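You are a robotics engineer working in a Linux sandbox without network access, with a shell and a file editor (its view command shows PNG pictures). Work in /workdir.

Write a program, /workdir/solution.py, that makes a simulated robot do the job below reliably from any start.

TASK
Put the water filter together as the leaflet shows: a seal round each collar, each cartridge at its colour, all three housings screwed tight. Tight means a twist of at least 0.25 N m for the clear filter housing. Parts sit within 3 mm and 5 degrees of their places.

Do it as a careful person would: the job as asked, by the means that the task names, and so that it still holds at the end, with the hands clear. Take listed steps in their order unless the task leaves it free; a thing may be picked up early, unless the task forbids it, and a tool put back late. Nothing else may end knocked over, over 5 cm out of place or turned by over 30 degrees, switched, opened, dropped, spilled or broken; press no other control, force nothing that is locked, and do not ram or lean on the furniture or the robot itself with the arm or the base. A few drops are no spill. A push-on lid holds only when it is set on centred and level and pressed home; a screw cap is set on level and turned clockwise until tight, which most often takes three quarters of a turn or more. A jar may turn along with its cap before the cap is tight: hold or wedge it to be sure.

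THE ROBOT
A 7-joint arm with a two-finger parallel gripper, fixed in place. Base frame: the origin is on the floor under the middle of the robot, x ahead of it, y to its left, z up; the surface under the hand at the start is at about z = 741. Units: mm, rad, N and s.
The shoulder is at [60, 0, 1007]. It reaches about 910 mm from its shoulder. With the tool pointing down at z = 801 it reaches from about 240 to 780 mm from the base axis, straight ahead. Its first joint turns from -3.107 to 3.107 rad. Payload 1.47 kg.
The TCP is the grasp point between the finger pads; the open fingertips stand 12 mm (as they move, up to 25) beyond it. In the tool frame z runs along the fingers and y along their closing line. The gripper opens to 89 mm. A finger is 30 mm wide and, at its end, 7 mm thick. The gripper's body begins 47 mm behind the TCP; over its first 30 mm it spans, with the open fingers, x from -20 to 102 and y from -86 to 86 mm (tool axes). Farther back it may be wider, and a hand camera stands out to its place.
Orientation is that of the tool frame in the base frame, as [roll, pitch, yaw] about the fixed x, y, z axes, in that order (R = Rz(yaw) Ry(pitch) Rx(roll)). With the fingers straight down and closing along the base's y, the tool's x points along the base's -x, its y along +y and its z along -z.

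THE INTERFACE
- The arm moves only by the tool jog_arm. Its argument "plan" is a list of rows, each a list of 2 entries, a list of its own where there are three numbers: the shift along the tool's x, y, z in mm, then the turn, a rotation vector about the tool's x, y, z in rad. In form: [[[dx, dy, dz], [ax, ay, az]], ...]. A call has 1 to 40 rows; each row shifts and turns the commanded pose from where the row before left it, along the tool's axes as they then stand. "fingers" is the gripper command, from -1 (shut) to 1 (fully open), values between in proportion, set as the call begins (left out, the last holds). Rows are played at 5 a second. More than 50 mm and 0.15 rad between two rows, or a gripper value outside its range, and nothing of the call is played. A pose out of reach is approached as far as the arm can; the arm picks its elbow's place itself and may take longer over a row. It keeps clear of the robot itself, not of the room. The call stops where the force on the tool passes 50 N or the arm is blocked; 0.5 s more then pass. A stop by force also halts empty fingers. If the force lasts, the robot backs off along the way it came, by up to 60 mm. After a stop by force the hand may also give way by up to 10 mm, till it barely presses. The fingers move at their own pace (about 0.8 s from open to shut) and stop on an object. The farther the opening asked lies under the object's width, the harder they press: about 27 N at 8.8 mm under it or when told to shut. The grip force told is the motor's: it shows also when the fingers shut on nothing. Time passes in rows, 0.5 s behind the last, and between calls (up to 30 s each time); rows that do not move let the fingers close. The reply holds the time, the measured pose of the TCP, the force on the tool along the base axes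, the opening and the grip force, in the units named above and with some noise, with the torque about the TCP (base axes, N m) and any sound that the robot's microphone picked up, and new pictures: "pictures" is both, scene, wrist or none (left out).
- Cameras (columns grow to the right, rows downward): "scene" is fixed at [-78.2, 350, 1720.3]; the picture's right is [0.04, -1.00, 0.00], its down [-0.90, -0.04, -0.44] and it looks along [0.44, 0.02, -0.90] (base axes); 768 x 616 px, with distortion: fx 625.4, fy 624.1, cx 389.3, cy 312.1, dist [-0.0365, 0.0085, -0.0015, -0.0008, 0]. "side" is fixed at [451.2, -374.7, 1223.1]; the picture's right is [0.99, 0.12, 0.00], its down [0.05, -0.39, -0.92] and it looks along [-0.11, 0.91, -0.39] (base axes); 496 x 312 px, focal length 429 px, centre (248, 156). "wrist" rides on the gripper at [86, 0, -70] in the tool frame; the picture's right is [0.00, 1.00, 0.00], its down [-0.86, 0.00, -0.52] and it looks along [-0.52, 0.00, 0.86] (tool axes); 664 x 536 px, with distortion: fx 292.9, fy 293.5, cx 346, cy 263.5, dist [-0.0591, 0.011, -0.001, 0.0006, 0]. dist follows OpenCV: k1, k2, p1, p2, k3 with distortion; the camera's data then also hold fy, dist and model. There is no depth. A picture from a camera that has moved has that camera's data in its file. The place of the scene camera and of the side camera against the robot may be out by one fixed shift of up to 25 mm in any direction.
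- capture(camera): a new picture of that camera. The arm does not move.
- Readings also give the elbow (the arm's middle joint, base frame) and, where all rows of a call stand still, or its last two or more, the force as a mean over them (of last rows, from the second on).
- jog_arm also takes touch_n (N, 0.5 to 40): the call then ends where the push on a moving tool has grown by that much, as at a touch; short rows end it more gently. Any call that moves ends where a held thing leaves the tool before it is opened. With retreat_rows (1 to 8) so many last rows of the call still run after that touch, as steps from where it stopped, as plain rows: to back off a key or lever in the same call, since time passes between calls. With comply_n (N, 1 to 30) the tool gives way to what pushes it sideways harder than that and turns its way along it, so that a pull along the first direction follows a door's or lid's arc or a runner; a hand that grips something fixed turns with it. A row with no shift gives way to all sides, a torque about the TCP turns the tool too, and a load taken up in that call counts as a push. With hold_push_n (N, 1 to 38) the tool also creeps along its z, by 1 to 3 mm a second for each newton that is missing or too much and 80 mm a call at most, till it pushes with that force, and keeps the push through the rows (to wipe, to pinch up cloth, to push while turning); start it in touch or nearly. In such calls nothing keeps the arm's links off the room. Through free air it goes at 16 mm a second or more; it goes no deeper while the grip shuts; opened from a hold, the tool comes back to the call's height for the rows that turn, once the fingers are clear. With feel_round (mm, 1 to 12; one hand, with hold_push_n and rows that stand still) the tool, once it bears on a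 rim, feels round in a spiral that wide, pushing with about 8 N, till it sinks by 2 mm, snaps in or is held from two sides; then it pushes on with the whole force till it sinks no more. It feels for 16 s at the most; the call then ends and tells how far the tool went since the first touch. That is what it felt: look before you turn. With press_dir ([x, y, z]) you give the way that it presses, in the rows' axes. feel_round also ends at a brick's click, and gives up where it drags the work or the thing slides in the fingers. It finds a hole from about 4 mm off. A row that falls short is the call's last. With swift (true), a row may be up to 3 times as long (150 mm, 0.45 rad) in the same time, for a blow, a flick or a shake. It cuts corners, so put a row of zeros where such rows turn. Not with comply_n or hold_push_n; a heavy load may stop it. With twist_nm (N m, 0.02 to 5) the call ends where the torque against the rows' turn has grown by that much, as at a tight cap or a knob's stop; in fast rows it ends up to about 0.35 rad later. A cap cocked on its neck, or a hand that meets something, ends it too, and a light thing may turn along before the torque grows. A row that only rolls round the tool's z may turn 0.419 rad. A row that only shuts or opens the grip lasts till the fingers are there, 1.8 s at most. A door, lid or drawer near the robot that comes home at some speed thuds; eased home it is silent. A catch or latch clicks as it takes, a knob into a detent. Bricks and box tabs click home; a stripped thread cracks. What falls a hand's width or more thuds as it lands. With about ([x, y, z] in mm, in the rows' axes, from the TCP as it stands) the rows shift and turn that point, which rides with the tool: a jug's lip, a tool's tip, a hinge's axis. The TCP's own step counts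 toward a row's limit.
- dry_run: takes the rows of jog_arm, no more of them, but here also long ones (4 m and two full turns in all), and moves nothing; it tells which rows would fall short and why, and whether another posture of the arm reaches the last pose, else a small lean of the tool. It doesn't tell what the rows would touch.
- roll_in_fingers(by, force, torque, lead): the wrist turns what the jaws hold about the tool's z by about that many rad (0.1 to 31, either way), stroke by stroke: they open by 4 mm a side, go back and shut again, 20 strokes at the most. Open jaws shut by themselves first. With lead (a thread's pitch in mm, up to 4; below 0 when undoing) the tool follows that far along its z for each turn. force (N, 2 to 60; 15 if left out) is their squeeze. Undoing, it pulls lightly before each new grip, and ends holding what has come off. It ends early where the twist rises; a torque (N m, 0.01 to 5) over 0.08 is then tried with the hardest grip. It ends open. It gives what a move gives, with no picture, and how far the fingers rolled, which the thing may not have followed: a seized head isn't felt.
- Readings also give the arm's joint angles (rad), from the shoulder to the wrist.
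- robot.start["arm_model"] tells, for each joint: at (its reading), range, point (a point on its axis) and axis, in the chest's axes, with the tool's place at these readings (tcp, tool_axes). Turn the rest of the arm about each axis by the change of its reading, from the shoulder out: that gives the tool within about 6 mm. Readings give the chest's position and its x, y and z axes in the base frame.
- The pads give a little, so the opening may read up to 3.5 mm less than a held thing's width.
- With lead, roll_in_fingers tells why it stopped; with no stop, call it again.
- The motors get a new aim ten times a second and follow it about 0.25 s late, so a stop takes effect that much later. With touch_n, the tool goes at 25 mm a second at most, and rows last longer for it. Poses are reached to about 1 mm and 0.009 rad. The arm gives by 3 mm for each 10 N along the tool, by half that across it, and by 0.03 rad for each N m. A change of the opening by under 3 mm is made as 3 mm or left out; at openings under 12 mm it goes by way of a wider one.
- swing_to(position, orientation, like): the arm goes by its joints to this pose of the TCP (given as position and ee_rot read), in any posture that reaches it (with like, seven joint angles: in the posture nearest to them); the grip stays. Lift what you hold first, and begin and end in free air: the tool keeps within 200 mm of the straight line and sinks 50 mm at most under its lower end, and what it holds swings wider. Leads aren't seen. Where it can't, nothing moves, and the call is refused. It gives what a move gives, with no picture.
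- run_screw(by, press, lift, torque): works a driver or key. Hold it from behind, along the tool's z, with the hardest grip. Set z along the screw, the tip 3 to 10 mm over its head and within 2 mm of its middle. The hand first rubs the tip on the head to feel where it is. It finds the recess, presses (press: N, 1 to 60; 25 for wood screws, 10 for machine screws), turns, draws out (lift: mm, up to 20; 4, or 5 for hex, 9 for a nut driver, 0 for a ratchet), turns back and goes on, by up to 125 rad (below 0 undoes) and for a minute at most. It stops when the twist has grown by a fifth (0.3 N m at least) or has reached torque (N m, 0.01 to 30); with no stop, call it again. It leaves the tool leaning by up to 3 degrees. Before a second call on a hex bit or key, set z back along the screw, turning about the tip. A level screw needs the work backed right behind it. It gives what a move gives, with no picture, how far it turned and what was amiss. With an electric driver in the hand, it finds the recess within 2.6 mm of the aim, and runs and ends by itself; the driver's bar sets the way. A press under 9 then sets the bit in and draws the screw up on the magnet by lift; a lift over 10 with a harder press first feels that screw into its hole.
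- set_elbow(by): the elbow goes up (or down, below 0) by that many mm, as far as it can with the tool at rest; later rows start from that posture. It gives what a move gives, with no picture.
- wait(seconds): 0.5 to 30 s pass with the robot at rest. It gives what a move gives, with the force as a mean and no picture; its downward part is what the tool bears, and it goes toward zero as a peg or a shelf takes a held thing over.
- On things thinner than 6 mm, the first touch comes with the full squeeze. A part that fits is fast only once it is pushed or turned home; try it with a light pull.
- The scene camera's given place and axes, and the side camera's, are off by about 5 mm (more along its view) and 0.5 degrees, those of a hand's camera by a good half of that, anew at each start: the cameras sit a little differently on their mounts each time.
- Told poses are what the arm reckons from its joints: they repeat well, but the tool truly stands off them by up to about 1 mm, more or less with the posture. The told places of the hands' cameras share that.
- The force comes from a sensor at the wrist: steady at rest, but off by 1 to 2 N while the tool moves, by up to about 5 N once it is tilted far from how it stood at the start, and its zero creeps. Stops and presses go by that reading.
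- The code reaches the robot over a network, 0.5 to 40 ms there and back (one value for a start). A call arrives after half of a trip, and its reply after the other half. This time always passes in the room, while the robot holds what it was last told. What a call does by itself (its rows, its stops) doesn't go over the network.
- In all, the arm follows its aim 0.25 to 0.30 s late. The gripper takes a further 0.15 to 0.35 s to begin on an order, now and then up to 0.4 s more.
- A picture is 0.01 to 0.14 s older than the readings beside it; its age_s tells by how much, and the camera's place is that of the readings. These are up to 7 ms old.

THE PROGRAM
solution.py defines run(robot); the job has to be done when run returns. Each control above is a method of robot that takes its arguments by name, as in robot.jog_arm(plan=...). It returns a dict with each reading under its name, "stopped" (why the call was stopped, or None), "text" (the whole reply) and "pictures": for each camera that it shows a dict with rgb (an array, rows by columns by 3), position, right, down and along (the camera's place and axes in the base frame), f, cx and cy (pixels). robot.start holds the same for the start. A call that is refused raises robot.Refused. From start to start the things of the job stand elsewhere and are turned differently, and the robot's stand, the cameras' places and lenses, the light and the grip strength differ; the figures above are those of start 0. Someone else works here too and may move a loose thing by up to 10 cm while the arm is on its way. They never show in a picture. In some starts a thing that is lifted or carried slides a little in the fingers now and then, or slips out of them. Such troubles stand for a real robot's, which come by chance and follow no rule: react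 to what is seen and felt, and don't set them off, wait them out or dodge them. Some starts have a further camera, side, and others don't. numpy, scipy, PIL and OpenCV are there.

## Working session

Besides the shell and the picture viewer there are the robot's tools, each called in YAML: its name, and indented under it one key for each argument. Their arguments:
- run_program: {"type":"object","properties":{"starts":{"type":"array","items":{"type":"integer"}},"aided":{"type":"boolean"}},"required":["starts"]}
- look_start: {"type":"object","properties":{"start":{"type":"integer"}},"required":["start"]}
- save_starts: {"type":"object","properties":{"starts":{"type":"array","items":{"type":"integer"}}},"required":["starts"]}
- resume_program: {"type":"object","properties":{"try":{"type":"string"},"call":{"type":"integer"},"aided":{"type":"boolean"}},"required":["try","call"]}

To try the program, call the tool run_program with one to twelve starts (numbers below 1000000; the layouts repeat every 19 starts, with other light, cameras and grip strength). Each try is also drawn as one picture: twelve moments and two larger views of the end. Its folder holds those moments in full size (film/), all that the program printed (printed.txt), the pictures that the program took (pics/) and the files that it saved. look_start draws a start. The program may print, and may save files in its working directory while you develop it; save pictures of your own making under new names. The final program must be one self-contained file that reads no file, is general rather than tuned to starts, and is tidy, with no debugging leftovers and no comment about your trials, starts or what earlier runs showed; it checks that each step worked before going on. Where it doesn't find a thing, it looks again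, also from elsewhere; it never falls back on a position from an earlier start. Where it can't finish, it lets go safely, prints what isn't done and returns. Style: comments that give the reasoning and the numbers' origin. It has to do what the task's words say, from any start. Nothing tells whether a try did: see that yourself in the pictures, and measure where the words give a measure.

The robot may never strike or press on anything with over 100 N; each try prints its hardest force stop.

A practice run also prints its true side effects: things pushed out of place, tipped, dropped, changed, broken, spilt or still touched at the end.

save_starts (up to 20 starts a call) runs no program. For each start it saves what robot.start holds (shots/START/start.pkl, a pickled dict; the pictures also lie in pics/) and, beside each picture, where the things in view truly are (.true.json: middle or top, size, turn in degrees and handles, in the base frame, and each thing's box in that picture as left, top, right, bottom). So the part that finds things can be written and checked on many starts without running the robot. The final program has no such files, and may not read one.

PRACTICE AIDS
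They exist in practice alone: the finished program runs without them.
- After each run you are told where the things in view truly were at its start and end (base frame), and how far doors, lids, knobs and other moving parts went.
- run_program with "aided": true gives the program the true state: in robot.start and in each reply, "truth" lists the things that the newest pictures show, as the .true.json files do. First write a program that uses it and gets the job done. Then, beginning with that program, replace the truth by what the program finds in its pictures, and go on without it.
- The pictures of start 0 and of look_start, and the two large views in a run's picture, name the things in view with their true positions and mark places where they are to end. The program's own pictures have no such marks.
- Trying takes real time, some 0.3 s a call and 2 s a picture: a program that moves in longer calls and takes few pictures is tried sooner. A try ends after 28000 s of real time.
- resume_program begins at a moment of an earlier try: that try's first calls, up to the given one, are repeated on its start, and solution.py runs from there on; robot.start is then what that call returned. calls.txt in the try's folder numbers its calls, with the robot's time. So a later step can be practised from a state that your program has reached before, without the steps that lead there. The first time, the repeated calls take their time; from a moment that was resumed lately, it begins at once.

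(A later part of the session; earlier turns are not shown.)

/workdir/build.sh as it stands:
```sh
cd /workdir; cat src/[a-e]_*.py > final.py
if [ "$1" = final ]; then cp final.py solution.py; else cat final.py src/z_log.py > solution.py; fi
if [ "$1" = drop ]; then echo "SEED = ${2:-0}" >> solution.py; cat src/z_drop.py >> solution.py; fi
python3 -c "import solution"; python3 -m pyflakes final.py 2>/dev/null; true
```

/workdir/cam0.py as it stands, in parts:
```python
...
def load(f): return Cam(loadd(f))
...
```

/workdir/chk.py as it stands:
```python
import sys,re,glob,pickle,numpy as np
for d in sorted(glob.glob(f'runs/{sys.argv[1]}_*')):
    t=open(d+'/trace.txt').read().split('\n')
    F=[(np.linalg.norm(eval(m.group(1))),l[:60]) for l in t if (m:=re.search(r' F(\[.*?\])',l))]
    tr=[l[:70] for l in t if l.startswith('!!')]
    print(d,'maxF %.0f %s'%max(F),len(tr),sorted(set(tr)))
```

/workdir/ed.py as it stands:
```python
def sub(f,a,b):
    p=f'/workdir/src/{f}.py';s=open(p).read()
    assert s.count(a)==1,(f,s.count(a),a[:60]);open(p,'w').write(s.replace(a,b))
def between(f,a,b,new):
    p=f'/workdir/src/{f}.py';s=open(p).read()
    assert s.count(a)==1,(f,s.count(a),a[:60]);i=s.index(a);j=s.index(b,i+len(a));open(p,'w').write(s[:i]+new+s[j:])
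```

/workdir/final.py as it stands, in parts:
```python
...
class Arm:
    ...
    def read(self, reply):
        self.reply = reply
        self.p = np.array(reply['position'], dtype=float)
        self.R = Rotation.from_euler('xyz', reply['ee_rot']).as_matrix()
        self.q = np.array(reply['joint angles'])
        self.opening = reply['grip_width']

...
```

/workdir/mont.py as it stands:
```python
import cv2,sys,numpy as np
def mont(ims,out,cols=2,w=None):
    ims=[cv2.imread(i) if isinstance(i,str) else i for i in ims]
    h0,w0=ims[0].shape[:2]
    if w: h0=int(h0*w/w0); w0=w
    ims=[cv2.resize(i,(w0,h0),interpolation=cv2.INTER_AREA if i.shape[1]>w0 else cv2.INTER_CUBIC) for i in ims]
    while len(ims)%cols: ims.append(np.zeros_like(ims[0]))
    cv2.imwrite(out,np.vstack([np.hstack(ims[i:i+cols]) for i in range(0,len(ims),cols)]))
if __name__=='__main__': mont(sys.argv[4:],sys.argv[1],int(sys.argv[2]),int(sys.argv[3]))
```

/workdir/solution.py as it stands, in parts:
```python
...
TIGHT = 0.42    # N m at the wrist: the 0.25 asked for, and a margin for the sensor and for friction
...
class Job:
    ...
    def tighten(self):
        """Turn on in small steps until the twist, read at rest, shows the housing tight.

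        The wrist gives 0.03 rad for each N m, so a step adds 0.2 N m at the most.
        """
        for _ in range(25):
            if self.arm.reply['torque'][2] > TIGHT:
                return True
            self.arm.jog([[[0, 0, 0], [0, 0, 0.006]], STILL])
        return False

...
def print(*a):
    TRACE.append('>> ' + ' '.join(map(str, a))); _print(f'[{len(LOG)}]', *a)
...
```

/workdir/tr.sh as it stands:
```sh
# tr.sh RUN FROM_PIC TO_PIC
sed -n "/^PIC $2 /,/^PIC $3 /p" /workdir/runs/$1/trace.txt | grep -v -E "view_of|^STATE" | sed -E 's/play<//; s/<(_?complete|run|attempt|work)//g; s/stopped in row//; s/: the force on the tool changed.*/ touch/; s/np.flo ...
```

View /workdir/v/a.png

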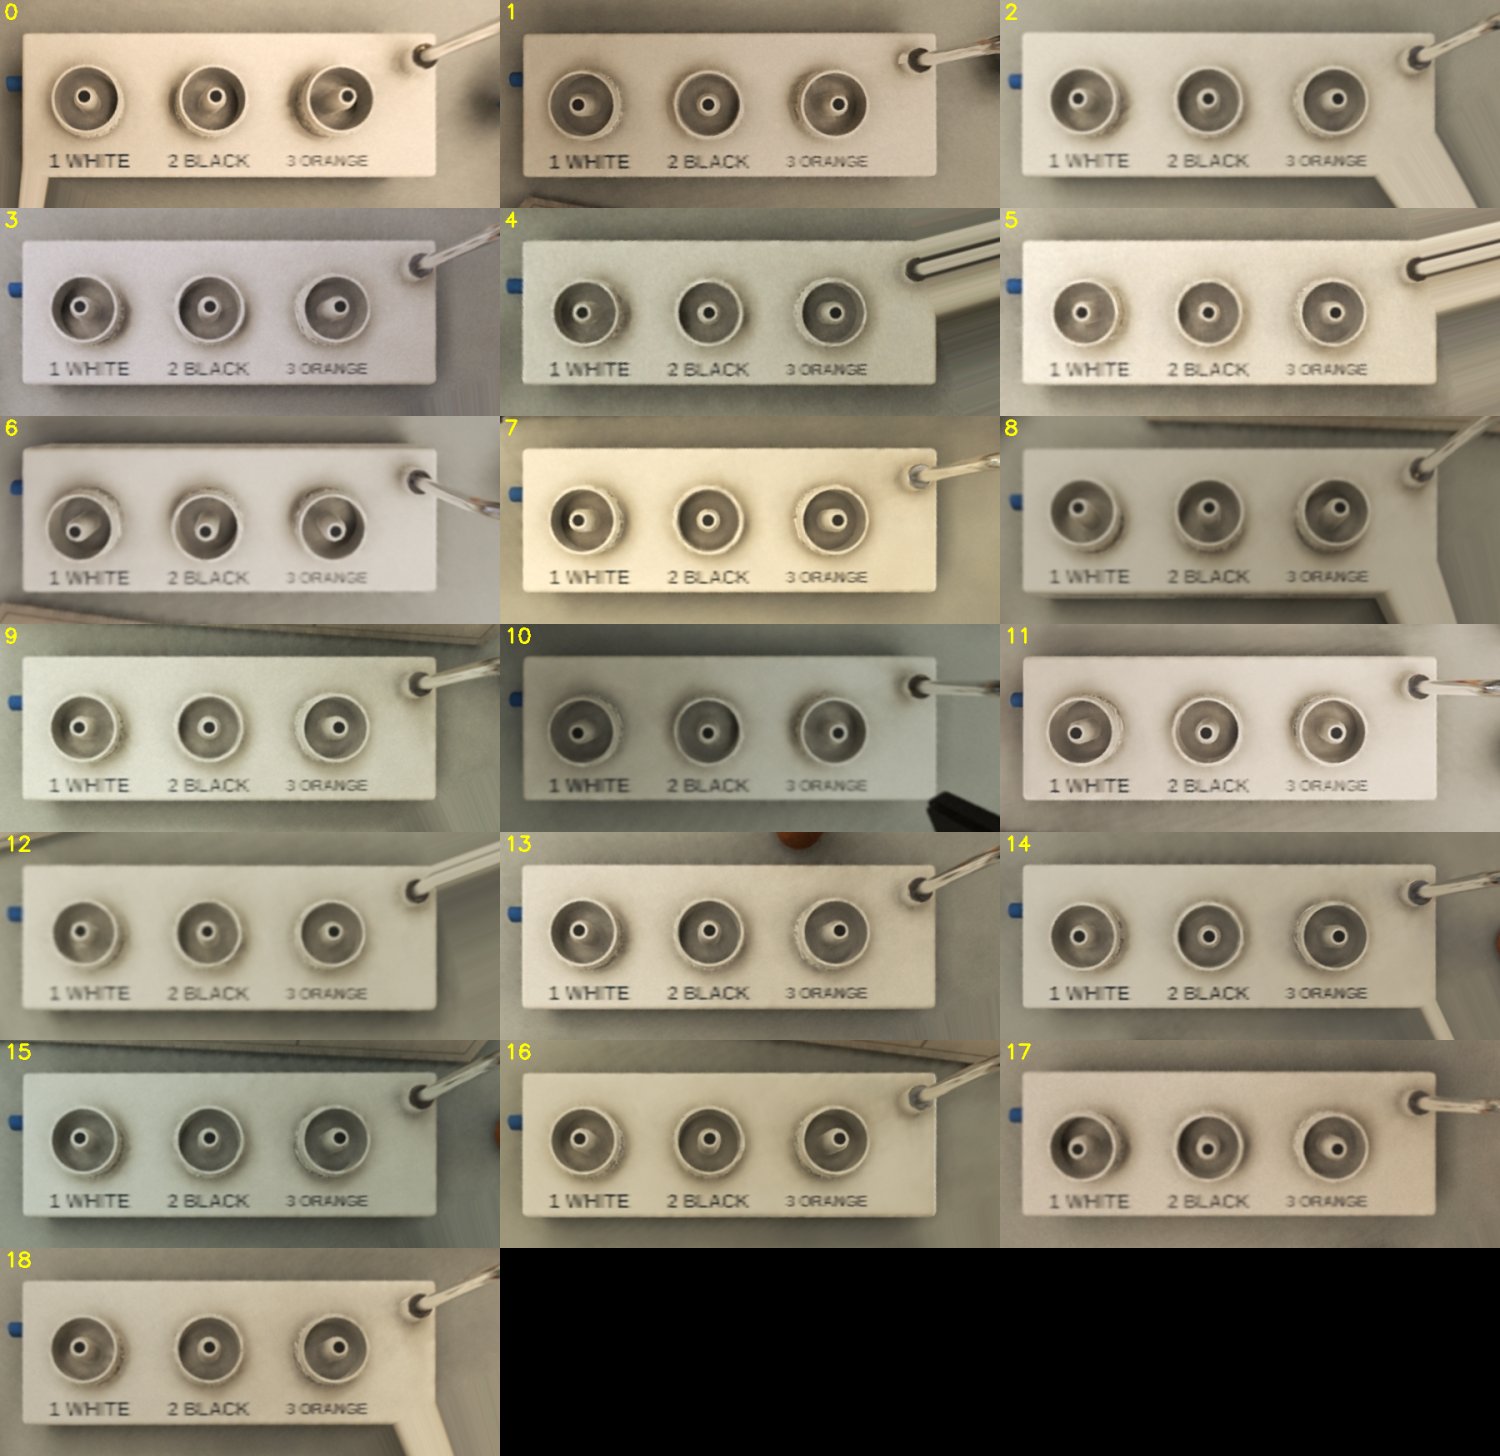

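```bash
cd /workdir && python3 - <<'E'
from ed import *
sub('e_job', """            if self.arm.reply['torque'][2] > TIGHT:
                return True
""", """            if (twist := self.arm.reply['torque'][2]) > TIGHT:
                print(f'The housing is tight at {twist:.2f} N m.')
                return True
""")
E
bash build.sh; grep -n "is tight at" solution.py; python3 chk.py 043; df -h . | tail -1
```

```text
1875:                print(f'The housing is tight at {twist:.2f} N m.')
runs/043_start100 maxF 8 487.1 screw<fit_housing<attempt<_complete<run n37 {'hold_pus 0 []
runs/043_start101 maxF 6 468.5 screw<fit_housing<attempt<_complete<run n37 {'hold_pus 0 []
runs/043_start102 maxF 7 782.0 screw<fit_housing<attempt<_complete<run n37 {'hold_pus 2 ["!! ('the housing left the fingers',)", "!! ('the white cartridge left the fingers',)"]
runs/043_start103 maxF 7 782.9 screw<fit_housing<attempt<_complete<run n31 {'hold_pus 1 ["!! ('the housing is not where it was seen',)"]
runs/043_start104 maxF 5 485.6 screw<fit_housing<attempt<_complete<run n37 {'hold_pus 1 ["!! ('the housing is not where it was seen',)"]
runs/043_start105 maxF 7 796.1 screw<fit_housing<attempt<_complete<run n37 {'hold_pus 1 ["!! ('the black cartridge left the fingers',)"]
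/dev/vda        252G  8.6G   73G  11% /
```

run_program:
  starts: [106,107,108,109,110,111,112,113,114,115,116,117]
  aided: false

```text
start 106: the program ran to its end; ended at 854 s after 432 calls; force stops 0; side effects: none; picture: runs/044_start106/film.png
truly, at the start (base frame, mm): water filter base middle [606.0, 293.0, 794.0], turned 139.0 degrees; red seal ring middle [430.0, 292.0, 745.0], turned -58.0 degrees; white filter cartridge middle [710.0, 54.0, 786.0], turned -143.0 degrees; red seal ring middle [475.0, 220.0, 745.0], turned -58.0 degrees; black filter cartridge middle [606.0, -4.0, 786.0], turned 125.0 degrees; red seal ring middle [520.0, 148.0, 745.0], turned -58.0 degrees; orange filter cartridge middle [771.0, 129.0, 786.0], turned 120.0 degrees; clear filter housing middle [318.0, 407.0, 760.0], turned -28.0 degrees; clear filter housing middle [400.0, 501.0, 760.0], turned -35.0 degrees; clear filter housing middle [456.0, 592.0, 760.0], turned -48.0 degrees; seal rest middle [475.0, 220.0, 737.0], turned -58.0 degrees
truly, at the end (base frame, mm): water filter base middle [606.0, 293.0, 794.0], turned 139.0 degrees; red seal ring middle [559.0, 334.0, 771.0], turned -47.0 degrees; white filter cartridge middle [687.0, 222.0, 824.0], turned -123.0 degrees; red seal ring middle [623.0, 278.0, 771.0], turned -55.0 degrees; black filter cartridge middle [624.0, 278.0, 824.0], turned 155.0 degrees; red seal ring middle [687.0, 222.0, 771.0], turned -47.0 degrees; orange filter cartridge middle [560.0, 335.0, 824.0], turned 130.0 degrees; clear filter housing middle [687.0, 222.0, 843.0], turned -65.0 degrees; clear filter housing middle [623.0, 278.0, 843.0], turned -51.0 degrees; clear filter housing middle [559.0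, 334.0, 843.0], turned -30.0 degrees; seal rest middle [475.0, 220.0, 737.0], turned -58.0 degrees
[61] The housing is tight at 0.47 N m.
[70] The housing is tight at 0.61 N m.
[79] The housing is tight at 0.58 N m.
[81] The filter is put together and tight.
[81] twists [0.47, 0.61, 0.58]

start 107: the program ran to its end; ended at 898 s after 455 calls; force stops 0; side effects: none; picture: runs/044_start107/film.png
truly, at the start (base frame, mm): water filter base middle [472.0, 483.0, 811.0], turned -54.0 degrees; red seal ring middle [378.0, 352.0, 762.0], turned -51.0 degrees; white filter cartridge middle [671.0, 332.0, 803.0], turned -87.0 degrees; red seal ring middle [431.0, 286.0, 762.0], turned -51.0 degrees; black filter cartridge middle [656.0, 241.0, 803.0], turned 79.0 degrees; red seal ring middle [485.0, 220.0, 762.0], turned -51.0 degrees; orange filter cartridge middle [772.0, 403.0, 803.0], turned 10.0 degrees; clear filter housing middle [157.0, 569.0, 777.0], turned 130.0 degrees; clear filter housing middle [236.0, 649.0, 777.0], turned 135.0 degrees; clear filter housing middle [287.0, 753.0, 777.0], turned 152.0 degrees; seal rest middle [431.0, 286.0, 754.0], turned -51.0 degrees; water filter leaflet middle [601.0, 661.0, 881.0], turned -38.0 degrees
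truly, at the end (base frame, mm): water filter base middle [472.0, 483.0, 811.0], turned -54.0 degrees; red seal ring middle [409.0, 569.0, 788.0], turned -42.0 degrees; white filter cartridge middle [408.0, 570.0, 841.0], turned -57.0 degrees; red seal ring middle [458.0, 500.0, 788.0], turned -31.0 degrees; black filter cartridge middle [458.0, 501.0, 841.0], turned 108.0 degrees; red seal ring middle [509.0, 431.0, 788.0], turned -30.0 degrees; orange filter cartridge middle [508.0, 433.0, 841.0], turned 70.0 degrees; clear filter housing middle [409.0, 570.0, 860.0], turned 95.0 degrees; clear filter housing middle [459.0, 501.0, 860.0], turned 82.0 degrees; clear filter housing middle [508.0, 432.0, 860.0], turned -57.0 degrees; seal rest middle [431.0, 286.0, 754.0], turned -51.0 degrees
[23] Collar 1: the seal does not sit right.
[68] The housing is tight at 0.51 N m.
[77] The housing is tight at 0.50 N m.
[89] The housing is tight at 0.45 N m.
[91] The filter is put together and tight.
[91] twists [0.51, 0.5, 0.45]

start 108: the program ran to its end; ended at 924 s after 454 calls; force stops 0; side effects: none; picture: runs/044_start108/film.png
truly, at the start (base frame, mm): water filter base middle [575.0, 322.0, 794.0], turned -44.0 degrees; red seal ring middle [378.0, 334.0, 745.0], turned -51.0 degrees; white filter cartridge middle [583.0, 107.0, 786.0], turned 119.0 degrees; red seal ring middle [431.0, 268.0, 745.0], turned -51.0 degrees; black filter cartridge middle [684.0, 91.0, 786.0], turned 151.0 degrees; red seal ring middle [484.0, 201.0, 745.0], turned -51.0 degrees; orange filter cartridge middle [681.0, 355.0, 786.0], turned -140.0 degrees; clear filter housing middle [228.0, 395.0, 760.0], turned 167.0 degrees; clear filter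 housing middle [323.0, 500.0, 760.0], turned -37.0 degrees; clear filter housing middle [512.0, 690.0, 760.0], turned 19.0 degrees; seal rest middle [431.0, 268.0, 737.0], turned -51.0 degrees
truly, at the end (base frame, mm): water filter base middle [575.0, 322.0, 794.0], turned -44.0 degrees; red seal ring middle [498.0, 397.0, 771.0], turned -51.0 degrees; white filter cartridge middle [497.0, 397.0, 824.0], turned 179.0 degrees; red seal ring middle [558.0, 337.0, 771.0], turned -52.0 degrees; black filter cartridge middle [559.0, 338.0, 824.0], turned -169.0 degrees; red seal ring middle [619.0, 279.0, 771.0], turned -41.0 degrees; orange filter cartridge middle [620.0, 279.0, 824.0], turned -50.0 degrees; clear filter housing middle [498.0, 397.0, 843.0], turned 157.0 degrees; clear filter housing middle [559.0, 338.0, 843.0], turned 28.0 degrees; clear filter housing middle [620.0, 279.0, 843.0], turned 9.0 degrees; seal rest middle [431.0, 268.0, 737.0], turned -51.0 degrees
[30] Collar 3, seal: the seal left the fingers.
[63] The housing is tight at 0.51 N m.
[72] The housing is tight at 0.49 N m.
[84] The housing is tight at 0.53 N m.
[86] The filter is put together and tight.
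[86] twists [0.51, 0.49, 0.53]

start 109: the program ran to its end; ended at 862 s after 441 calls; force stops 0; side effects: none; picture: runs/044_start109/film.png
truly, at the start (base frame, mm): water filter base middle [449.0, 299.0, 795.0], turned -44.0 degrees; red seal ring middle [325.0, 250.0, 746.0], turned -64.0 degrees; white filter cartridge middle [664.0, 31.0, 787.0], turned 108.0 degrees; red seal ring middle [362.0, 173.0, 746.0], turned -64.0 degrees; black filter cartridge middle [537.0, 64.0, 787.0], turned -91.0 degrees; red seal ring middle [399.0, 97.0, 746.0], turned -64.0 degrees; orange filter cartridge middle [615.0, 131.0, 787.0], turned -53.0 degrees; clear filter housing middle [160.0, 384.0, 761.0], turned 129.0 degrees; clear filter housing middle [263.0, 459.0, 761.0], turned 32.0 degrees; clear filter housing middle [357.0, 594.0, 761.0], turned 62.0 degrees; seal rest middle [362.0, 173.0, 738.0], turned -64.0 degrees; water filter leaflet middle [645.0, 429.0, 865.0], turned -40.0 degrees
truly, at the end (base frame, mm): water filter base middle [449.0, 298.0, 795.0], turned -43.0 degrees; red seal ring middle [370.0, 372.0, 772.0], turned -57.0 degrees; white filter cartridge middle [370.0, 372.0, 825.0], turned 168.0 degrees; red seal ring middle [431.0, 314.0, 772.0], turned -47.0 degrees; black filter cartridge middle [432.0, 314.0, 825.0], turned -51.0 degrees; red seal ring middle [494.0, 256.0, 772.0], turned -53.0 degrees; orange filter cartridge middle [495.0, 255.0, 825.0], turned -34.0 degrees; clear filter housing middle [370.0, 372.0, 843.0], turned -54.0 degrees; clear filter housing middle [432.0, 314.0, 843.0], turned -6.0 degrees; clear filter housing middle [494.0, 255.0, 843.0], turned -34.0 degrees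; seal rest middle [362.0, 173.0, 738.0], turned -64.0 degrees; water filter leaflet middle [645.0, 429.0, 865.0], turned -40.0 degrees
[58] The housing is tight at 0.48 N m.
[67] The housing is tight at 0.56 N m.
[79] The housing is tight at 0.45 N m.
[81] The filter is put together and tight.
[81] twists [0.48, 0.56, 0.45]

start 110: the program ran to its end; ended at 798 s after 393 calls; force stops 0; side effects: none; picture: runs/044_start110/film.png
truly, at the start (base frame, mm): water filter base middle [533.0, 431.0, 810.0], turned -38.0 degrees; red seal ring middle [290.0, 333.0, 761.0], turned -35.0 degrees; white filter cartridge middle [506.0, 283.0, 802.0], turned -39.0 degrees; red seal ring middle [359.0, 284.0, 761.0], turned -35.0 degrees; black filter cartridge middle [555.0, 154.0, 802.0], turned -157.0 degrees; red seal ring middle [429.0, 236.0, 761.0], turned -35.0 degrees; orange filter cartridge middle [726.0, 299.0, 802.0], turned -31.0 degrees; clear filter housing middle [172.0, 496.0, 776.0], turned 42.0 degrees; clear filter housing middle [239.0, 437.0, 776.0], turned 43.0 degrees; clear filter housing middle [299.0, 603.0, 776.0], turned 178.0 degrees; seal rest middle [359.0, 284.0, 753.0], turned -35.0 degrees
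truly, at the end (base frame, mm): water filter base middle [533.0, 431.0, 810.0], turned -38.0 degrees; red seal ring middle [449.0, 498.0, 787.0], turned -45.0 degrees; white filter cartridge middle [449.0, 499.0, 840.0], turned -9.0 degrees; red seal ring middle [516.0, 445.0, 787.0], turned -31.0 degrees; black filter cartridge middle [516.0, 445.0, 840.0], turned -117.0 degrees; red seal ring middle [582.0, 392.0, 787.0], turned -27.0 degrees; orange filter cartridge middle [583.0, 393.0, 840.0], turned -32.0 degrees; clear filter housing middle [516.0, 445.0, 859.0], turned -38.0 degrees; clear filter housing middle [449.0, 498.0, 859.0], turned -38.0 degrees; clear filter housing middle [582.0, 393.0, 859.0], turned 102.0 degrees; seal rest middle [359.0, 284.0, 753.0], turned -35.0 degrees
[58] The housing is tight at 0.50 N m.
[67] The housing is tight at 0.44 N m.
[76] The housing is tight at 0.54 N m.
[78] The filter is put together and tight.
[78] twists [0.5, 0.44, 0.54]

start 111: the program ran to its end; ended at 1248 s after 624 calls; force stops 0; side effects: none; picture: runs/044_start111/film.png
truly, at the start (base frame, mm): water filter base middle [497.0, 469.0, 795.0], turned -30.0 degrees; red seal ring middle [344.0, 406.0, 746.0], turned -46.0 degrees; white filter cartridge middle [711.0, 241.0, 787.0], turned 98.0 degrees; red seal ring middle [403.0, 345.0, 746.0], turned -46.0 degrees; black filter cartridge middle [562.0, 232.0, 787.0], turned -146.0 degrees; red seal ring middle [462.0, 284.0, 746.0], turned -46.0 degrees; orange filter cartridge middle [761.0, 309.0, 787.0], turned -58.0 degrees; clear filter housing middle [221.0, 464.0, 761.0], turned -86.0 degrees; clear filter housing middle [224.0, 622.0, 761.0], turned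 -70.0 degrees; clear filter housing middle [321.0, 695.0, 761.0], turned -122.0 degrees; seal rest middle [403.0, 345.0, 738.0], turned -46.0 degrees; clear sweets lid middle [77.0, 706.0, 773.0], turned -36.0 degrees
truly, at the end (base frame, mm): water filter base middle [497.0, 469.0, 795.0], turned -30.0 degrees; red seal ring middle [404.0, 524.0, 772.0], turned -35.0 degrees; white filter cartridge middle [404.0, 523.0, 825.0], turned 179.0 degrees; red seal ring middle [476.0, 481.0, 772.0], turned -55.0 degrees; black filter cartridge middle [477.0, 480.0, 825.0], turned -116.0 degrees; red seal ring middle [551.0, 438.0, 772.0], turned -39.0 degrees; orange filter cartridge middle [552.0, 438.0, 825.0], turned -66.0 degrees; clear filter housing middle [404.0, 523.0, 844.0], turned -50.0 degrees; clear filter housing middle [477.0, 480.0, 844.0], turned 34.0 degrees; clear filter housing middle [551.0, 438.0, 844.0], turned 111.0 degrees; seal rest middle [403.0, 345.0, 738.0], turned -46.0 degrees
[29] Collar 2: the seal does not sit right.
[46] Collar 1, white cartridge: the white cartridge left the fingers.
[54] Collar 1, white cartridge: the white cartridge left the fingers.
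[86] Collar 3, orange cartridge: the orange cartridge left the fingers.
[101] The housing is tight at 0.58 N m.
[106] Collar 2, housing: the housing is not where it was seen.
[115] The housing is tight at 0.57 N m.
[124] The housing is tight at 0.60 N m.
[126] The filter is put together and tight.
[126] twists [0.58, 0.57, 0.6]

start 112: the program ran to its end; ended at 814 s after 413 calls; force stops 0; side effects: none; picture: runs/044_start112/film.png
truly, at the start (base frame, mm): water filter base middle [487.0, -125.0, 796.0], turned -89.0 degrees; red seal ring middle [328.0, -58.0, 747.0], turned -78.0 degrees; white filter cartridge middle [391.0, -376.0, 788.0], turned -15.0 degrees; red seal ring middle [345.0, -141.0, 747.0], turned -78.0 degrees; black filter cartridge middle [307.0, -328.0, 788.0], turned 59.0 degrees; red seal ring middle [363.0, -224.0, 747.0], turned -78.0 degrees; orange filter cartridge middle [515.0, -388.0, 788.0], turned 175.0 degrees; clear filter housing middle [345.0, 221.0, 762.0], turned 73.0 degrees; clear filter housing middle [487.0, 185.0, 762.0], turned 104.0 degrees; clear filter housing middle [591.0, 190.0, 803.0], turned -105.0 degrees; water filter leaflet middle [736.0, -28.0, 866.0], turned -95.0 degrees; seal rest middle [345.0, -141.0, 739.0], turned -78.0 degrees; clear sweets lid middle [491.0, 405.0, 774.0], turned -93.0 degrees
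truly, at the end (base frame, mm): water filter base middle [487.0, -125.0, 796.0], turned -90.0 degrees; red seal ring middle [486.0, -18.0, 773.0], turned -89.0 degrees; white filter cartridge middle [486.0, -18.0, 826.0], turned 34.0 degrees; red seal ring middle [487.0, -103.0, 773.0], turned -98.0 degrees; black filter cartridge middle [486.0, -103.0, 826.0], turned 89.0 degrees; red seal ring middle [486.0, -188.0, 773.0], turned -69.0 degrees; orange filter cartridge middle [487.0, -188.0, 826.0], turned -155.0 degrees; clear filter housing middle [487.0, -103.0, 845.0], turned -67.0 degrees; clear filter housing middle [487.0, -188.0, 845.0], turned -155.0 degrees; clear filter housing middle [486.0, -18.0, 845.0], turned 38.0 degrees; seal rest middle [345.0, -141.0, 739.0], turned -78.0 degrees
[2] Looking elsewhere: the spigots of the filter base are not to be seen.
[57] The housing is tight at 0.68 N m.
[66] The housing is tight at 0.66 N m.
[71] Collar 3, housing: the housing is not where it was seen.
[80] The housing is tight at 0.54 N m.
[82] The filter is put together and tight.
[82] twists [0.68, 0.66, 0.54]

start 113: the program ran to its end; ended at 838 s after 420 calls; force stops 0; side effects: none; picture: runs/044_start113/film.png
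truly, at the start (base frame, mm): water filter base middle [406.0, 543.0, 807.0], turned -26.0 degrees; red seal ring middle [272.0, 403.0, 758.0], turned -37.0 degrees; white filter cartridge middle [647.0, 335.0, 799.0], turned 88.0 degrees; red seal ring middle [340.0, 352.0, 758.0], turned -37.0 degrees; black filter cartridge middle [519.0, 332.0, 799.0], turned -45.0 degrees; red seal ring middle [408.0, 301.0, 758.0], turned -37.0 degrees; orange filter cartridge middle [664.0, 427.0, 799.0], turned 62.0 degrees; clear filter housing middle [121.0, 469.0, 773.0], turned -79.0 degrees; clear filter housing middle [128.0, 602.0, 773.0], turned 150.0 degrees; clear filter housing middle [161.0, 792.0, 773.0], turned -128.0 degrees; seal rest middle [340.0, 352.0, 750.0], turned -37.0 degrees
truly, at the end (base frame, mm): water filter base middle [406.0, 543.0, 807.0], turned -26.0 degrees; red seal ring middle [310.0, 589.0, 784.0], turned -37.0 degrees; white filter cartridge middle [310.0, 589.0, 837.0], turned 138.0 degrees; red seal ring middle [386.0, 553.0, 784.0], turned -40.0 degrees; black filter cartridge middle [386.0, 552.0, 837.0], turned -15.0 degrees; red seal ring middle [462.0, 515.0, 784.0], turned -25.0 degrees; orange filter cartridge middle [463.0, 517.0, 837.0], turned 151.0 degrees; clear filter housing middle [310.0, 590.0, 855.0], turned -41.0 degrees; clear filter housing middle [386.0, 553.0, 855.0], turned -52.0 degrees; clear filter housing middle [463.0, 516.0, 855.0], turned 59.0 degrees; seal rest middle [340.0, 352.0, 750.0], turned -37.0 degrees
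[60] The housing is tight at 0.53 N m.
[69] The housing is tight at 0.65 N m.
[78] The housing is tight at 0.46 N m.
[80] The filter is put together and tight.
[80] twists [0.53, 0.65, 0.46]

start 114: the program ran to its end; ended at 881 s after 421 calls; force stops 0; side effects: none; picture: runs/044_start114/film.png
truly, at the start (base frame, mm): water filter base middle [307.0, 471.0, 812.0], turned 132.0 degrees; red seal ring middle [216.0, 355.0, 763.0], turned -49.0 degrees; white filter cartridge middle [521.0, 290.0, 804.0], turned 131.0 degrees; red seal ring middle [272.0, 291.0, 763.0], turned -49.0 degrees; black filter cartridge middle [426.0, 170.0, 804.0], turned 50.0 degrees; red seal ring middle [329.0, 227.0, 763.0], turned -49.0 degrees; orange filter cartridge middle [612.0, 319.0, 804.0], turned 16.0 degrees; clear filter housing middle [52.0, 481.0, 778.0], turned -75.0 degrees; clear filter housing middle [93.0, 644.0, 778.0], turned -5.0 degrees; clear filter housing middle [156.0, 718.0, 819.0], turned -64.0 degrees; seal rest middle [272.0, 291.0, 755.0], turned -49.0 degrees
truly, at the end (base frame, mm): water filter base middle [307.0, 471.0, 812.0], turned 131.0 degrees; red seal ring middle [322.0, 455.0, 789.0], turned -60.0 degrees; white filter cartridge middle [379.0, 391.0, 842.0], turned 160.0 degrees; red seal ring middle [378.0, 391.0, 789.0], turned -49.0 degrees; black filter cartridge middle [322.0, 454.0, 842.0], turned 59.0 degrees; red seal ring middle [266.0, 519.0, 789.0], turned -17.0 degrees; orange filter cartridge middle [266.0, 518.0, 842.0], turned 56.0 degrees; clear filter housing middle [322.0, 454.0, 861.0], turned -154.0 degrees; clear filter housing middle [266.0, 518.0, 861.0], turned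 113.0 degrees; clear filter housing middle [378.0, 390.0, 861.0], turned 81.0 degrees; seal rest middle [272.0, 291.0, 755.0], turned -49.0 degrees
[60] The housing is tight at 0.52 N m.
[65] Collar 2, housing: the housing is not where it was seen.
[74] The housing is tight at 0.44 N m.
[83] The housing is tight at 0.50 N m.
[85] The filter is put together and tight.
[85] twists [0.52, 0.44, 0.5]

start 115: the program ran to its end; ended at 809 s after 462 calls; force stops 0; side effects: wf seal1 on the floor; picture: runs/044_start115/film.png
truly, at the start (base frame, mm): water filter base middle [508.0, 232.0, 808.0], turned 138.0 degrees; red seal ring middle [353.0, 170.0, 759.0], turned -53.0 degrees; white filter cartridge middle [655.0, 10.0, 800.0], turned 133.0 degrees; red seal ring middle [405.0, 103.0, 759.0], turned -53.0 degrees; black filter cartridge middle [542.0, -71.0, 800.0], turned -33.0 degrees; red seal ring middle [456.0, 35.0, 759.0], turned -53.0 degrees; orange filter cartridge middle [738.0, 88.0, 800.0], turned 94.0 degrees; clear filter housing middle [193.0, 313.0, 774.0], turned 11.0 degrees; clear filter housing middle [275.0, 387.0, 774.0], turned -30.0 degrees; clear filter housing middle [380.0, 593.0, 774.0], turned -106.0 degrees; seal rest middle [405.0, 103.0, 751.0], turned -53.0 degrees
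truly, at the end (base frame, mm): water filter base middle [508.0, 232.0, 808.0], turned 138.0 degrees; red seal ring middle [524.0, 217.0, 785.0], turned -55.0 degrees; white filter cartridge middle [655.0, 10.0, 800.0], turned 133.0 degrees; red seal ring middle [877.0, -184.0, 7.0], turned 17.0 degrees; black filter cartridge middle [542.0, -71.0, 800.0], turned -33.0 degrees; red seal ring middle [587.0, 159.0, 785.0], turned -42.0 degrees; orange filter cartridge middle [738.0, 88.0, 800.0], turned 94.0 degrees; clear filter housing middle [193.0, 313.0, 774.0], turned 11.0 degrees; clear filter housing middle [275.0, 387.0, 774.0], turned -30.0 degrees; clear filter housing middle [380.0, 593.0, 774.0], turned -106.0 degrees; seal rest middle [405.0, 103.0, 751.0], turned -53.0 degrees; water filter leaflet middle [633.0, 398.0, 878.0], turned -52.0 degrees
[28] Collar 2, seal: the seal left the fingers.
[54] Collar 3, seal: no loose seal is to be seen.
[72] Collar 3, seal: no loose seal is to be seen.
[90] Collar 3, seal: no loose seal is to be seen.
[108] Collar 3, seal: no loose seal is to be seen.
[126] Collar 3, seal: no loose seal is to be seen.
[144] Collar 3, seal: no loose seal is to be seen.
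[164] Collar 3, seal: no loose seal is to be seen.
[182] Collar 3, seal: no loose seal is to be seen.
[200] Collar 3, seal: no loose seal is to be seen.
[202] Not done: seal on collar 3, white cartridge on collar 1, black cartridge on collar 2, orange cartridge on collar 3, housing on collar 1, housing on collar 2, housing on collar 3.
[202] twists []

start 116: the program ran to its end; ended at 1136 s after 573 calls; force stops 0; side effects: none; picture: runs/044_start116/film.png
truly, at the start (base frame, mm): water filter base middle [442.0, 482.0, 804.0], turned -40.0 degrees; red seal ring middle [234.0, 420.0, 755.0], turned -27.0 degrees; white filter cartridge middle [589.0, 307.0, 796.0], turned 50.0 degrees; red seal ring middle [309.0, 381.0, 755.0], turned -27.0 degrees; black filter cartridge middle [474.0, 294.0, 796.0], turned 34.0 degrees; red seal ring middle [385.0, 342.0, 755.0], turned -27.0 degrees; orange filter cartridge middle [739.0, 463.0, 796.0], turned 119.0 degrees; clear filter housing middle [85.0, 588.0, 770.0], turned 150.0 degrees; clear filter housing middle [193.0, 603.0, 770.0], turned -88.0 degrees; clear filter housing middle [218.0, 786.0, 770.0], turned 28.0 degrees; seal rest middle [309.0, 381.0, 747.0], turned -27.0 degrees
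truly, at the end (base frame, mm): water filter base middle [441.0, 482.0, 804.0], turned -40.0 degrees; red seal ring middle [489.0, 441.0, 781.0], turned 9.0 degrees; white filter cartridge middle [359.0, 551.0, 834.0], turned 85.0 degrees; red seal ring middle [359.0, 550.0, 781.0], turned -9.0 degrees; black filter cartridge middle [425.0, 496.0, 834.0], turned 55.0 degrees; red seal ring middle [424.0, 496.0, 781.0], turned -18.0 degrees; orange filter cartridge middle [490.0, 442.0, 834.0], turned -161.0 degrees; clear filter housing middle [359.0, 551.0, 853.0], turned 111.0 degrees; clear filter housing middle [424.0, 496.0, 853.0], turned -8.0 degrees; clear filter housing middle [489.0, 442.0, 853.0], turned -19.0 degrees; seal rest middle [310.0, 381.0, 747.0], turned -27.0 degrees
[20] Collar 1, seal: the seal left the fingers.
[22] Collar 1: the seal does not sit right.
[28] Collar 1: the seal does not sit right.
[59] Collar 3, seal: the fingers shut to 0.0 mm on the seal, not to 8.5 mm.
[95] The housing is tight at 0.46 N m.
[103] Collar 2, housing: the housing left the fingers.
[109] The housing is tight at 0.50 N m.
[121] The housing is tight at 0.53 N m.
[123] The filter is put together and tight.
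[123] twists [0.46, 0.5, 0.53]

start 117: the program ran to its end; ended at 843 s after 430 calls; force stops 0; side effects: none; picture: runs/044_start117/film.png
truly, at the start (base frame, mm): water filter base middle [582.0, 339.0, 808.0], turned -42.0 degrees; red seal ring middle [398.0, 312.0, 759.0], turned -41.0 degrees; white filter cartridge middle [728.0, 98.0, 800.0], turned -151.0 degrees; red seal ring middle [462.0, 256.0, 759.0], turned -41.0 degrees; black filter cartridge middle [647.0, 85.0, 800.0], turned -148.0 degrees; red seal ring middle [526.0, 200.0, 759.0], turned -41.0 degrees; orange filter cartridge middle [820.0, 161.0, 800.0], turned -93.0 degrees; clear filter housing middle [331.0, 431.0, 774.0], turned 42.0 degrees; clear filter housing middle [342.0, 564.0, 774.0], turned 150.0 degrees; clear filter housing middle [453.0, 663.0, 774.0], turned -18.0 degrees; seal rest middle [462.0, 256.0, 751.0], turned -41.0 degrees
truly, at the end (base frame, mm): water filter base middle [581.0, 339.0, 808.0], turned -42.0 degrees; red seal ring middle [500.0, 409.0, 785.0], turned -40.0 degrees; white filter cartridge middle [501.0, 410.0, 838.0], turned -101.0 degrees; red seal ring middle [564.0, 353.0, 785.0], turned -42.0 degrees; black filter cartridge middle [565.0, 354.0, 838.0], turned -112.0 degrees; red seal ring middle [628.0, 297.0, 785.0], turned -32.0 degrees; orange filter cartridge middle [628.0, 296.0, 838.0], turned -103.0 degrees; clear filter housing middle [501.0, 410.0, 857.0], turned -40.0 degrees; clear filter housing middle [564.0, 354.0, 857.0], turned -52.0 degrees; clear filter housing middle [628.0, 297.0, 857.0], turned -82.0 degrees; seal rest middle [462.0, 256.0, 751.0], turned -41.0 degrees
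[60] The housing is tight at 0.50 N m.
[69] The housing is tight at 0.56 N m.
[81] The housing is tight at 0.51 N m.
[83] The filter is put together and tight.
[83] twists [0.5, 0.56, 0.51]
```

```bash
cd /workdir && bash tr.sh 044_start115 26 28 230; echo; bash tr.sh 044_start116 19 20 230 | tail -6; echo;  bash tr.sh 044_start108 29 30 230 | tail -9
```

```text
136.1 travel<go_best<approach<pick_seal n16 {} p[426.6 113.8 846.9] e[0.4 -0.9 0.2] F[0.3, 0.3, 0.1] T0.01 w89.0 q[-0.1 -0.1 0.4 2.5 0.1 0.7 1.3] 
PIC 27 ['approach', 'pick_seal', 'fit_seal', 'attempt']
137.9 set_opening<approach<pick_seal<fit_seal n2 {'fingers': -0.59} p[426.6 113.7 847.1] e[0.2 -0.5 0.3] F[-0.3, 0.3, 0.5] T0.0 w17.9 q[-0.1 -0.1 0.4 2.5 0.1 0.7 1.3] 
138.7 move<approach<pick_seal<fit_seal n1 {} p[426.4 114.8 849.3] e[0.3 -0.5 0.7] F[0.4, 0.0, -0.1] T0.0 w17.9 q[-0.1 -0.1 0.4 2.5 0.1 0.7 1.3] 
141.7 feel<pick_seal<fit_seal n12 {'touch_n': 4.0} p[426.1 115.1 792.8] e[-0. -0.2 -0.2] F[-0.1, -0.1, 0.4] T0.01 w17.9 q[-0.1 0.1 0.4 2.6 -0. 0.5 1.4] 
145.1 feel<pick_seal<fit_seal n14 {'touch_n': 2} p[426.8 115.2 782.2] e[0.7 -0.1 2.6] F[0.3, -0.1, 0.3] T0.0 w17.9 q[-0.1 0.1 0.4 2.6 -0.1 0.5 1.4] 14 touch
145.9 move<pick_seal<fit_seal n1 {} p[426.6 115.2 782.2] e[-0.2 0. -0.6] F[0.1, 0.0, 0.1] T0.0 w17.9 q[-0.1 0.1 0.4 2.6 -0.1 0.5 1.4] 
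147.3 set_opening<take<lift<pick_seal<fit_seal n2 {'fingers': -1.0} p[426.5 115. 783.2] e[-0.3 -0.2 0.4] F[0.3, 0.2, 0.3] T0.0 w8.0 q[-0.1 0.1 0.4 2.6 -0.1 0.5 1.4] 
148.7 move<lift<pick_seal<fit_seal n4 {} p[425.9 114.8 807.4] e[-0.9 -0.4 -0.4] F[-0.1, -0.3, 0.1] T0.0 w8.0 q[-0.1 0. 0.4 2.6 -0. 0.6 1.4] 
151.3 travel<go_best<carry_to_collar<fit_seal n15 {} p[514.9 204. 912.2] e[-28.6 -29.1 49.6] F[-0.1, 0.2, 0.7] T0.0 w0.0 q[-0. 0.2 0.4 2. -0. 1. 1.4] 11: the held thing left the tool; the commanded pose is now the measured on
!! ('the seal left the fingers',)
>> Collar 2, seal: the seal left the fingers.
152.9 set_opening<release<recover n2 {'fingers': -0.64} p[515.1 204.4 912.5] e[0.2 0.4 0.3] F[0.0, 0.0, 0.4] T0.0 w16.0 q[-0. 0.2 0.4 2. -0. 1. 1.4] 
156.1 back_off<recover n12 {'touch_n': 10} p[515.8 201.5 972.1] e[0.1 -0.4 -0.1] F[-0.1, -0.1, 0.1] T0.0 w16.0 q[-0. 0.1 0.4 1.9 -0. 1.1 1.3] 

105.7 move<lift<pick_seal<fit_seal n4 {} p[314.9 404.4 804. ] e[-0.3 -0.3 0.2] F[0.2, 0.0, -0.2] T0.0 w7.5 q[0.9 0.3 0.2 2.2 -0.1 0.7 -1.8] 
109.7 travel<go_best<carry_to_collar<fit_seal n16 {} p[365. 575.4 859.7] e[-0.4 0. 0.8] F[0.1, 0.0, 0.2] T-0.01 w0.0 q[1. 0.7 0.2 1.3 -0.1 1.1 -1.7] 16: the held thing left the tool; the commanded pose is now the measured on
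!! ('the seal left the fingers',)
>> Collar 1, seal: the seal left the fingers.
111.0 set_opening<release<recover n2 {'fingers': -0.64} p[365. 575.5 859.6] e[0. 0.1 -0.1] F[0.1, 0.1, 0.1] T-0.01 w15.9 q[1. 0.7 0.2 1.3 -0.1 1.1 -1.7] 
114.3 back_off<recover n13 {'touch_n': 10} p[364.6 575.9 919.3] e[-0.6 0.3 -0.4] F[0.1, 0.1, -0.1] T-0.01 w15.9 q[1. 0.7 0.2 1.2 -0.1 1.3 -1.7] 

178.3 move<trim<pick_seal<fit_seal n1 {} p[462.3 188. 778.4] e[-0.3 -0.5 0.4] F[-0.5, 0.2, 0.4] T0.0 w18.0 q[0.6 0.3 -0.2 2.3 0.1 0.5 -1.7] 
181.4 feel<pick_seal<fit_seal n16 {'touch_n': 2} p[461.9 188.9 768.4] e[-0.7 0.4 5.5] F[-0.1, 0.3, 0.6] T0.0 w18.0 q[0.6 0.3 -0.2 2.3 0.1 0.5 -1.7] 13 touch
182.2 move<pick_seal<fit_seal n1 {} p[462.1 188.9 768.4] e[0.2 0. -0.6] F[-0.2, 0.3, 0.4] T-0.01 w18.0 q[0.6 0.3 -0.2 2.3 0.1 0.5 -1.7] 
183.8 set_opening<take<lift<pick_seal<fit_seal n2 {'fingers': -1.0} p[462. 189. 769.6] e[0.1 0.1 0.6] F[-0.1, 0.1, 0.3] T-0.01 w7.6 q[0.6 0.3 -0.2 2.3 0.1 0.5 -1.7] 
185.1 move<lift<pick_seal<fit_seal n4 {} p[462.7 188.2 793.6] e[0.8 -0.7 -0.4] F[0.2, 0.2, 0.0] T-0.01 w0.0 q[0.6 0.2 -0.2 2.3 0.1 0.6 -1.7] 4: the held thing left the tool; the commanded pose is now the measured one
!! ('the seal left the fingers',)
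>> Collar 3, seal: the seal left the fingers.
186.7 set_opening<release<recover n2 {'fingers': -0.64} p[462.8 188.2 793.7] e[0.1 0. 0.1] F[0.3, 0.2, 0.0] T-0.01 w15.9 q[0.6 0.2 -0.2 2.3 0.1 0.6 -1.7] 
190.0 back_off<recover n13 {'touch_n': 10} p[462.4 187.9 853.8] e[-0.1 -0.2 0.2] F[0.0, 0.5, -0.1] T0.0 w15.9 q[0.6 0.1 -0.2 2.3 0. 0.8 -1.7] 
```

```bash
cd /workdir && python3 dev.py 3 500 044_start115 27 28 29 30 31 32
```

```text
(no output)
```

View /workdir/v/a.png

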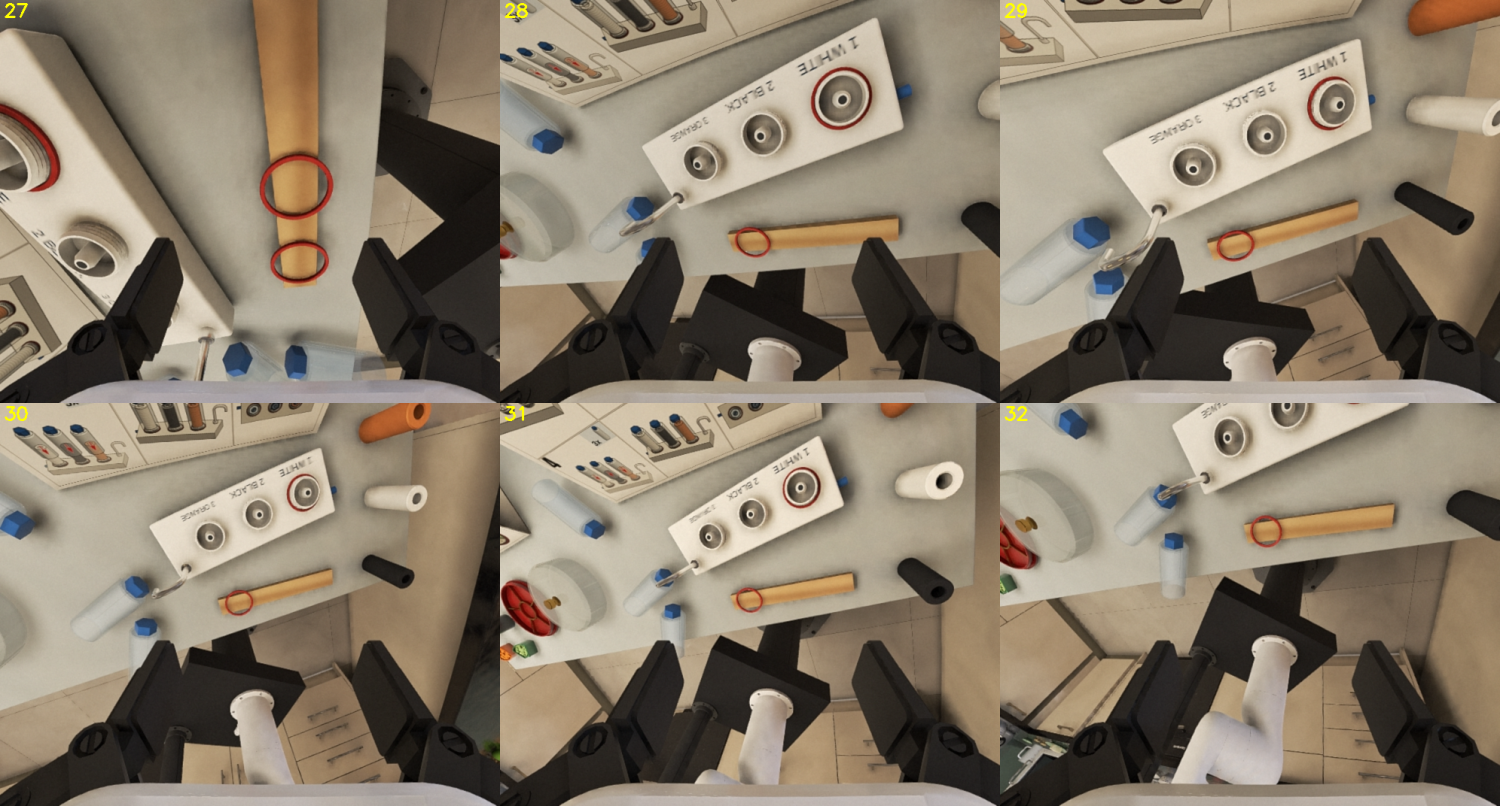

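```bash
cd /workdir && cat > t31.py <<'E'
import glob,re,pickle,numpy as np,os
np.set_printoptions(precision=0,suppress=True)
for d in sorted(glob.glob('runs/0[2-4]*_start*')):
    if not os.path.exists(d+'/trace.txt'): continue
    t=open(d+'/trace.txt').read().split('\n')
    ev=[i for i,l in enumerate(t) if l.startswith('!!') and 'left the fingers' in l]
    if not ev: continue
    L=pickle.load(open(d+'/log.pkl','rb'))
    if not L or not L[-1]['base']: continue
    z=L[-1]['base'][0][2]
    for i in ev:
        l=t[i-1]
        if 'held thing left' not in l: continue
        p=np.array(re.search(r' p\[(.*?)\]',l).group(1).split(),float); e=np.array(re.search(r' e\[(.*?)\]',l).group(1).split(),float)
        print(d[5:],t[i][9:-20],l.split()[1].split('<')[1:4],re.search(r' n(\d+)',l).group(1),re.search(r'(\d+): the held',l).group(1),'h',round(p[2]-z),e)
E
python3 t31.py
```

```text
020_start3 seal ['travel', 'go_best', 'carry_to_collar'] 15 4 h 112 [-71. -68.  -0.]
022_start3 seal ['travel', 'go_best', 'carry_to_collar'] 17 17 h 148 [ 0. -1. -0.]
023_start3 seal ['move', 'lift', 'pick_seal'] 4 4 h 89 [ 0. -0.  1.]
023_start3 seal ['move', 'lift', 'pick_seal'] 4 4 h 89 [0. 0. 0.]
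023_start3 seal ['move', 'lift', 'pick_seal'] 4 4 h 85 [-0. -1.  0.]
029_start3 seal ['move', 'fit_seal', 'attempt'] 3 3 h 144 [0. 0. 0.]
032_start4 housing ['move', 'lift', 'grasp'] 4 4 h 173 [ 0. -0.  0.]
032_start7 housing ['travel', 'go_best', 'set_down'] 35 35 h 134 [-1.  1.  0.]
032_start7 housing ['travel', 'go_best', 'carry_to_collar'] 22 5 h 292 [-164. -158.  -26.]
033_start10 housing ['travel', 'go_best', 'carry_to_collar'] 21 4 h 261 [-331.   74.  -57.]
033_start11 white cartridge ['travel', 'go_best', 'carry_to_collar'] 31 12 h 219 [  18. -123.    0.]
034_start3 orange cartridge ['travel', 'go_best', 'carry_to_collar'] 36 15 h 201 [ 103. -155.  -19.]
038_start41 orange cartridge ['_play2', 'travel', 'go_best'] 39 23 h 197 [  22. -125.   -1.]
038_start41 housing ['_play2', 'travel', 'go_best'] 38 7 h 121 [-25. 110.  -0.]
038_start41 housing ['_play2', 'travel', 'go_best'] 25 4 h 262 [-284.  145.  -57.]
038_start49 seal ['_play2', 'travel', 'go_best'] 16 8 h 197 [-112.  -35.   49.]
038_start51 housing ['_play2', 'move', 'lift'] 4 4 h 174 [-0. -0.  1.]
041_start43 housing ['_play2', 'travel', 'go_best'] 40 9 h 260 [-286.  338.   -0.]
041_start48 housing ['_play2', 'travel', 'go_best'] 29 9 h 195 [-234.  206.    1.]
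043_start102 white cartridge ['travel', 'go_best', 'carry_to_collar'] 20 9 h 198 [-169. -201.    0.]
043_start102 housing ['travel', 'go_best', 'set_down'] 32 5 h 143 [38. 12. 50.]
043_start105 black cartridge ['travel', 'go_best', 'carry_to_collar'] 15 11 h 198 [  1. -97.  -0.]
044_start108 seal ['move', 'lift', 'pick_seal'] 4 4 h 62 [ 1. -1. -0.]
044_start111 white cartridge ['travel', 'go_best', 'carry_to_collar'] 22 10 h 199 [ 206. -190.    0.]
044_start111 white cartridge ['travel', 'go_best', 'set_down'] 35 6 h 171 [ 23. -42. 100.]
044_start111 orange cartridge ['travel', 'go_best', 'carry_to_collar'] 28 8 h 153 [ 193. -136.  -46.]
044_start115 seal ['travel', 'go_best', 'carry_to_collar'] 15 11 h 167 [-29. -29.  50.]
044_start116 seal ['travel', 'go_best', 'carry_to_collar'] 16 16 h 119 [-0.  0.  1.]
044_start116 housing ['travel', 'go_best', 'carry_to_collar'] 31 13 h 295 [-216.   49.  -23.]
```

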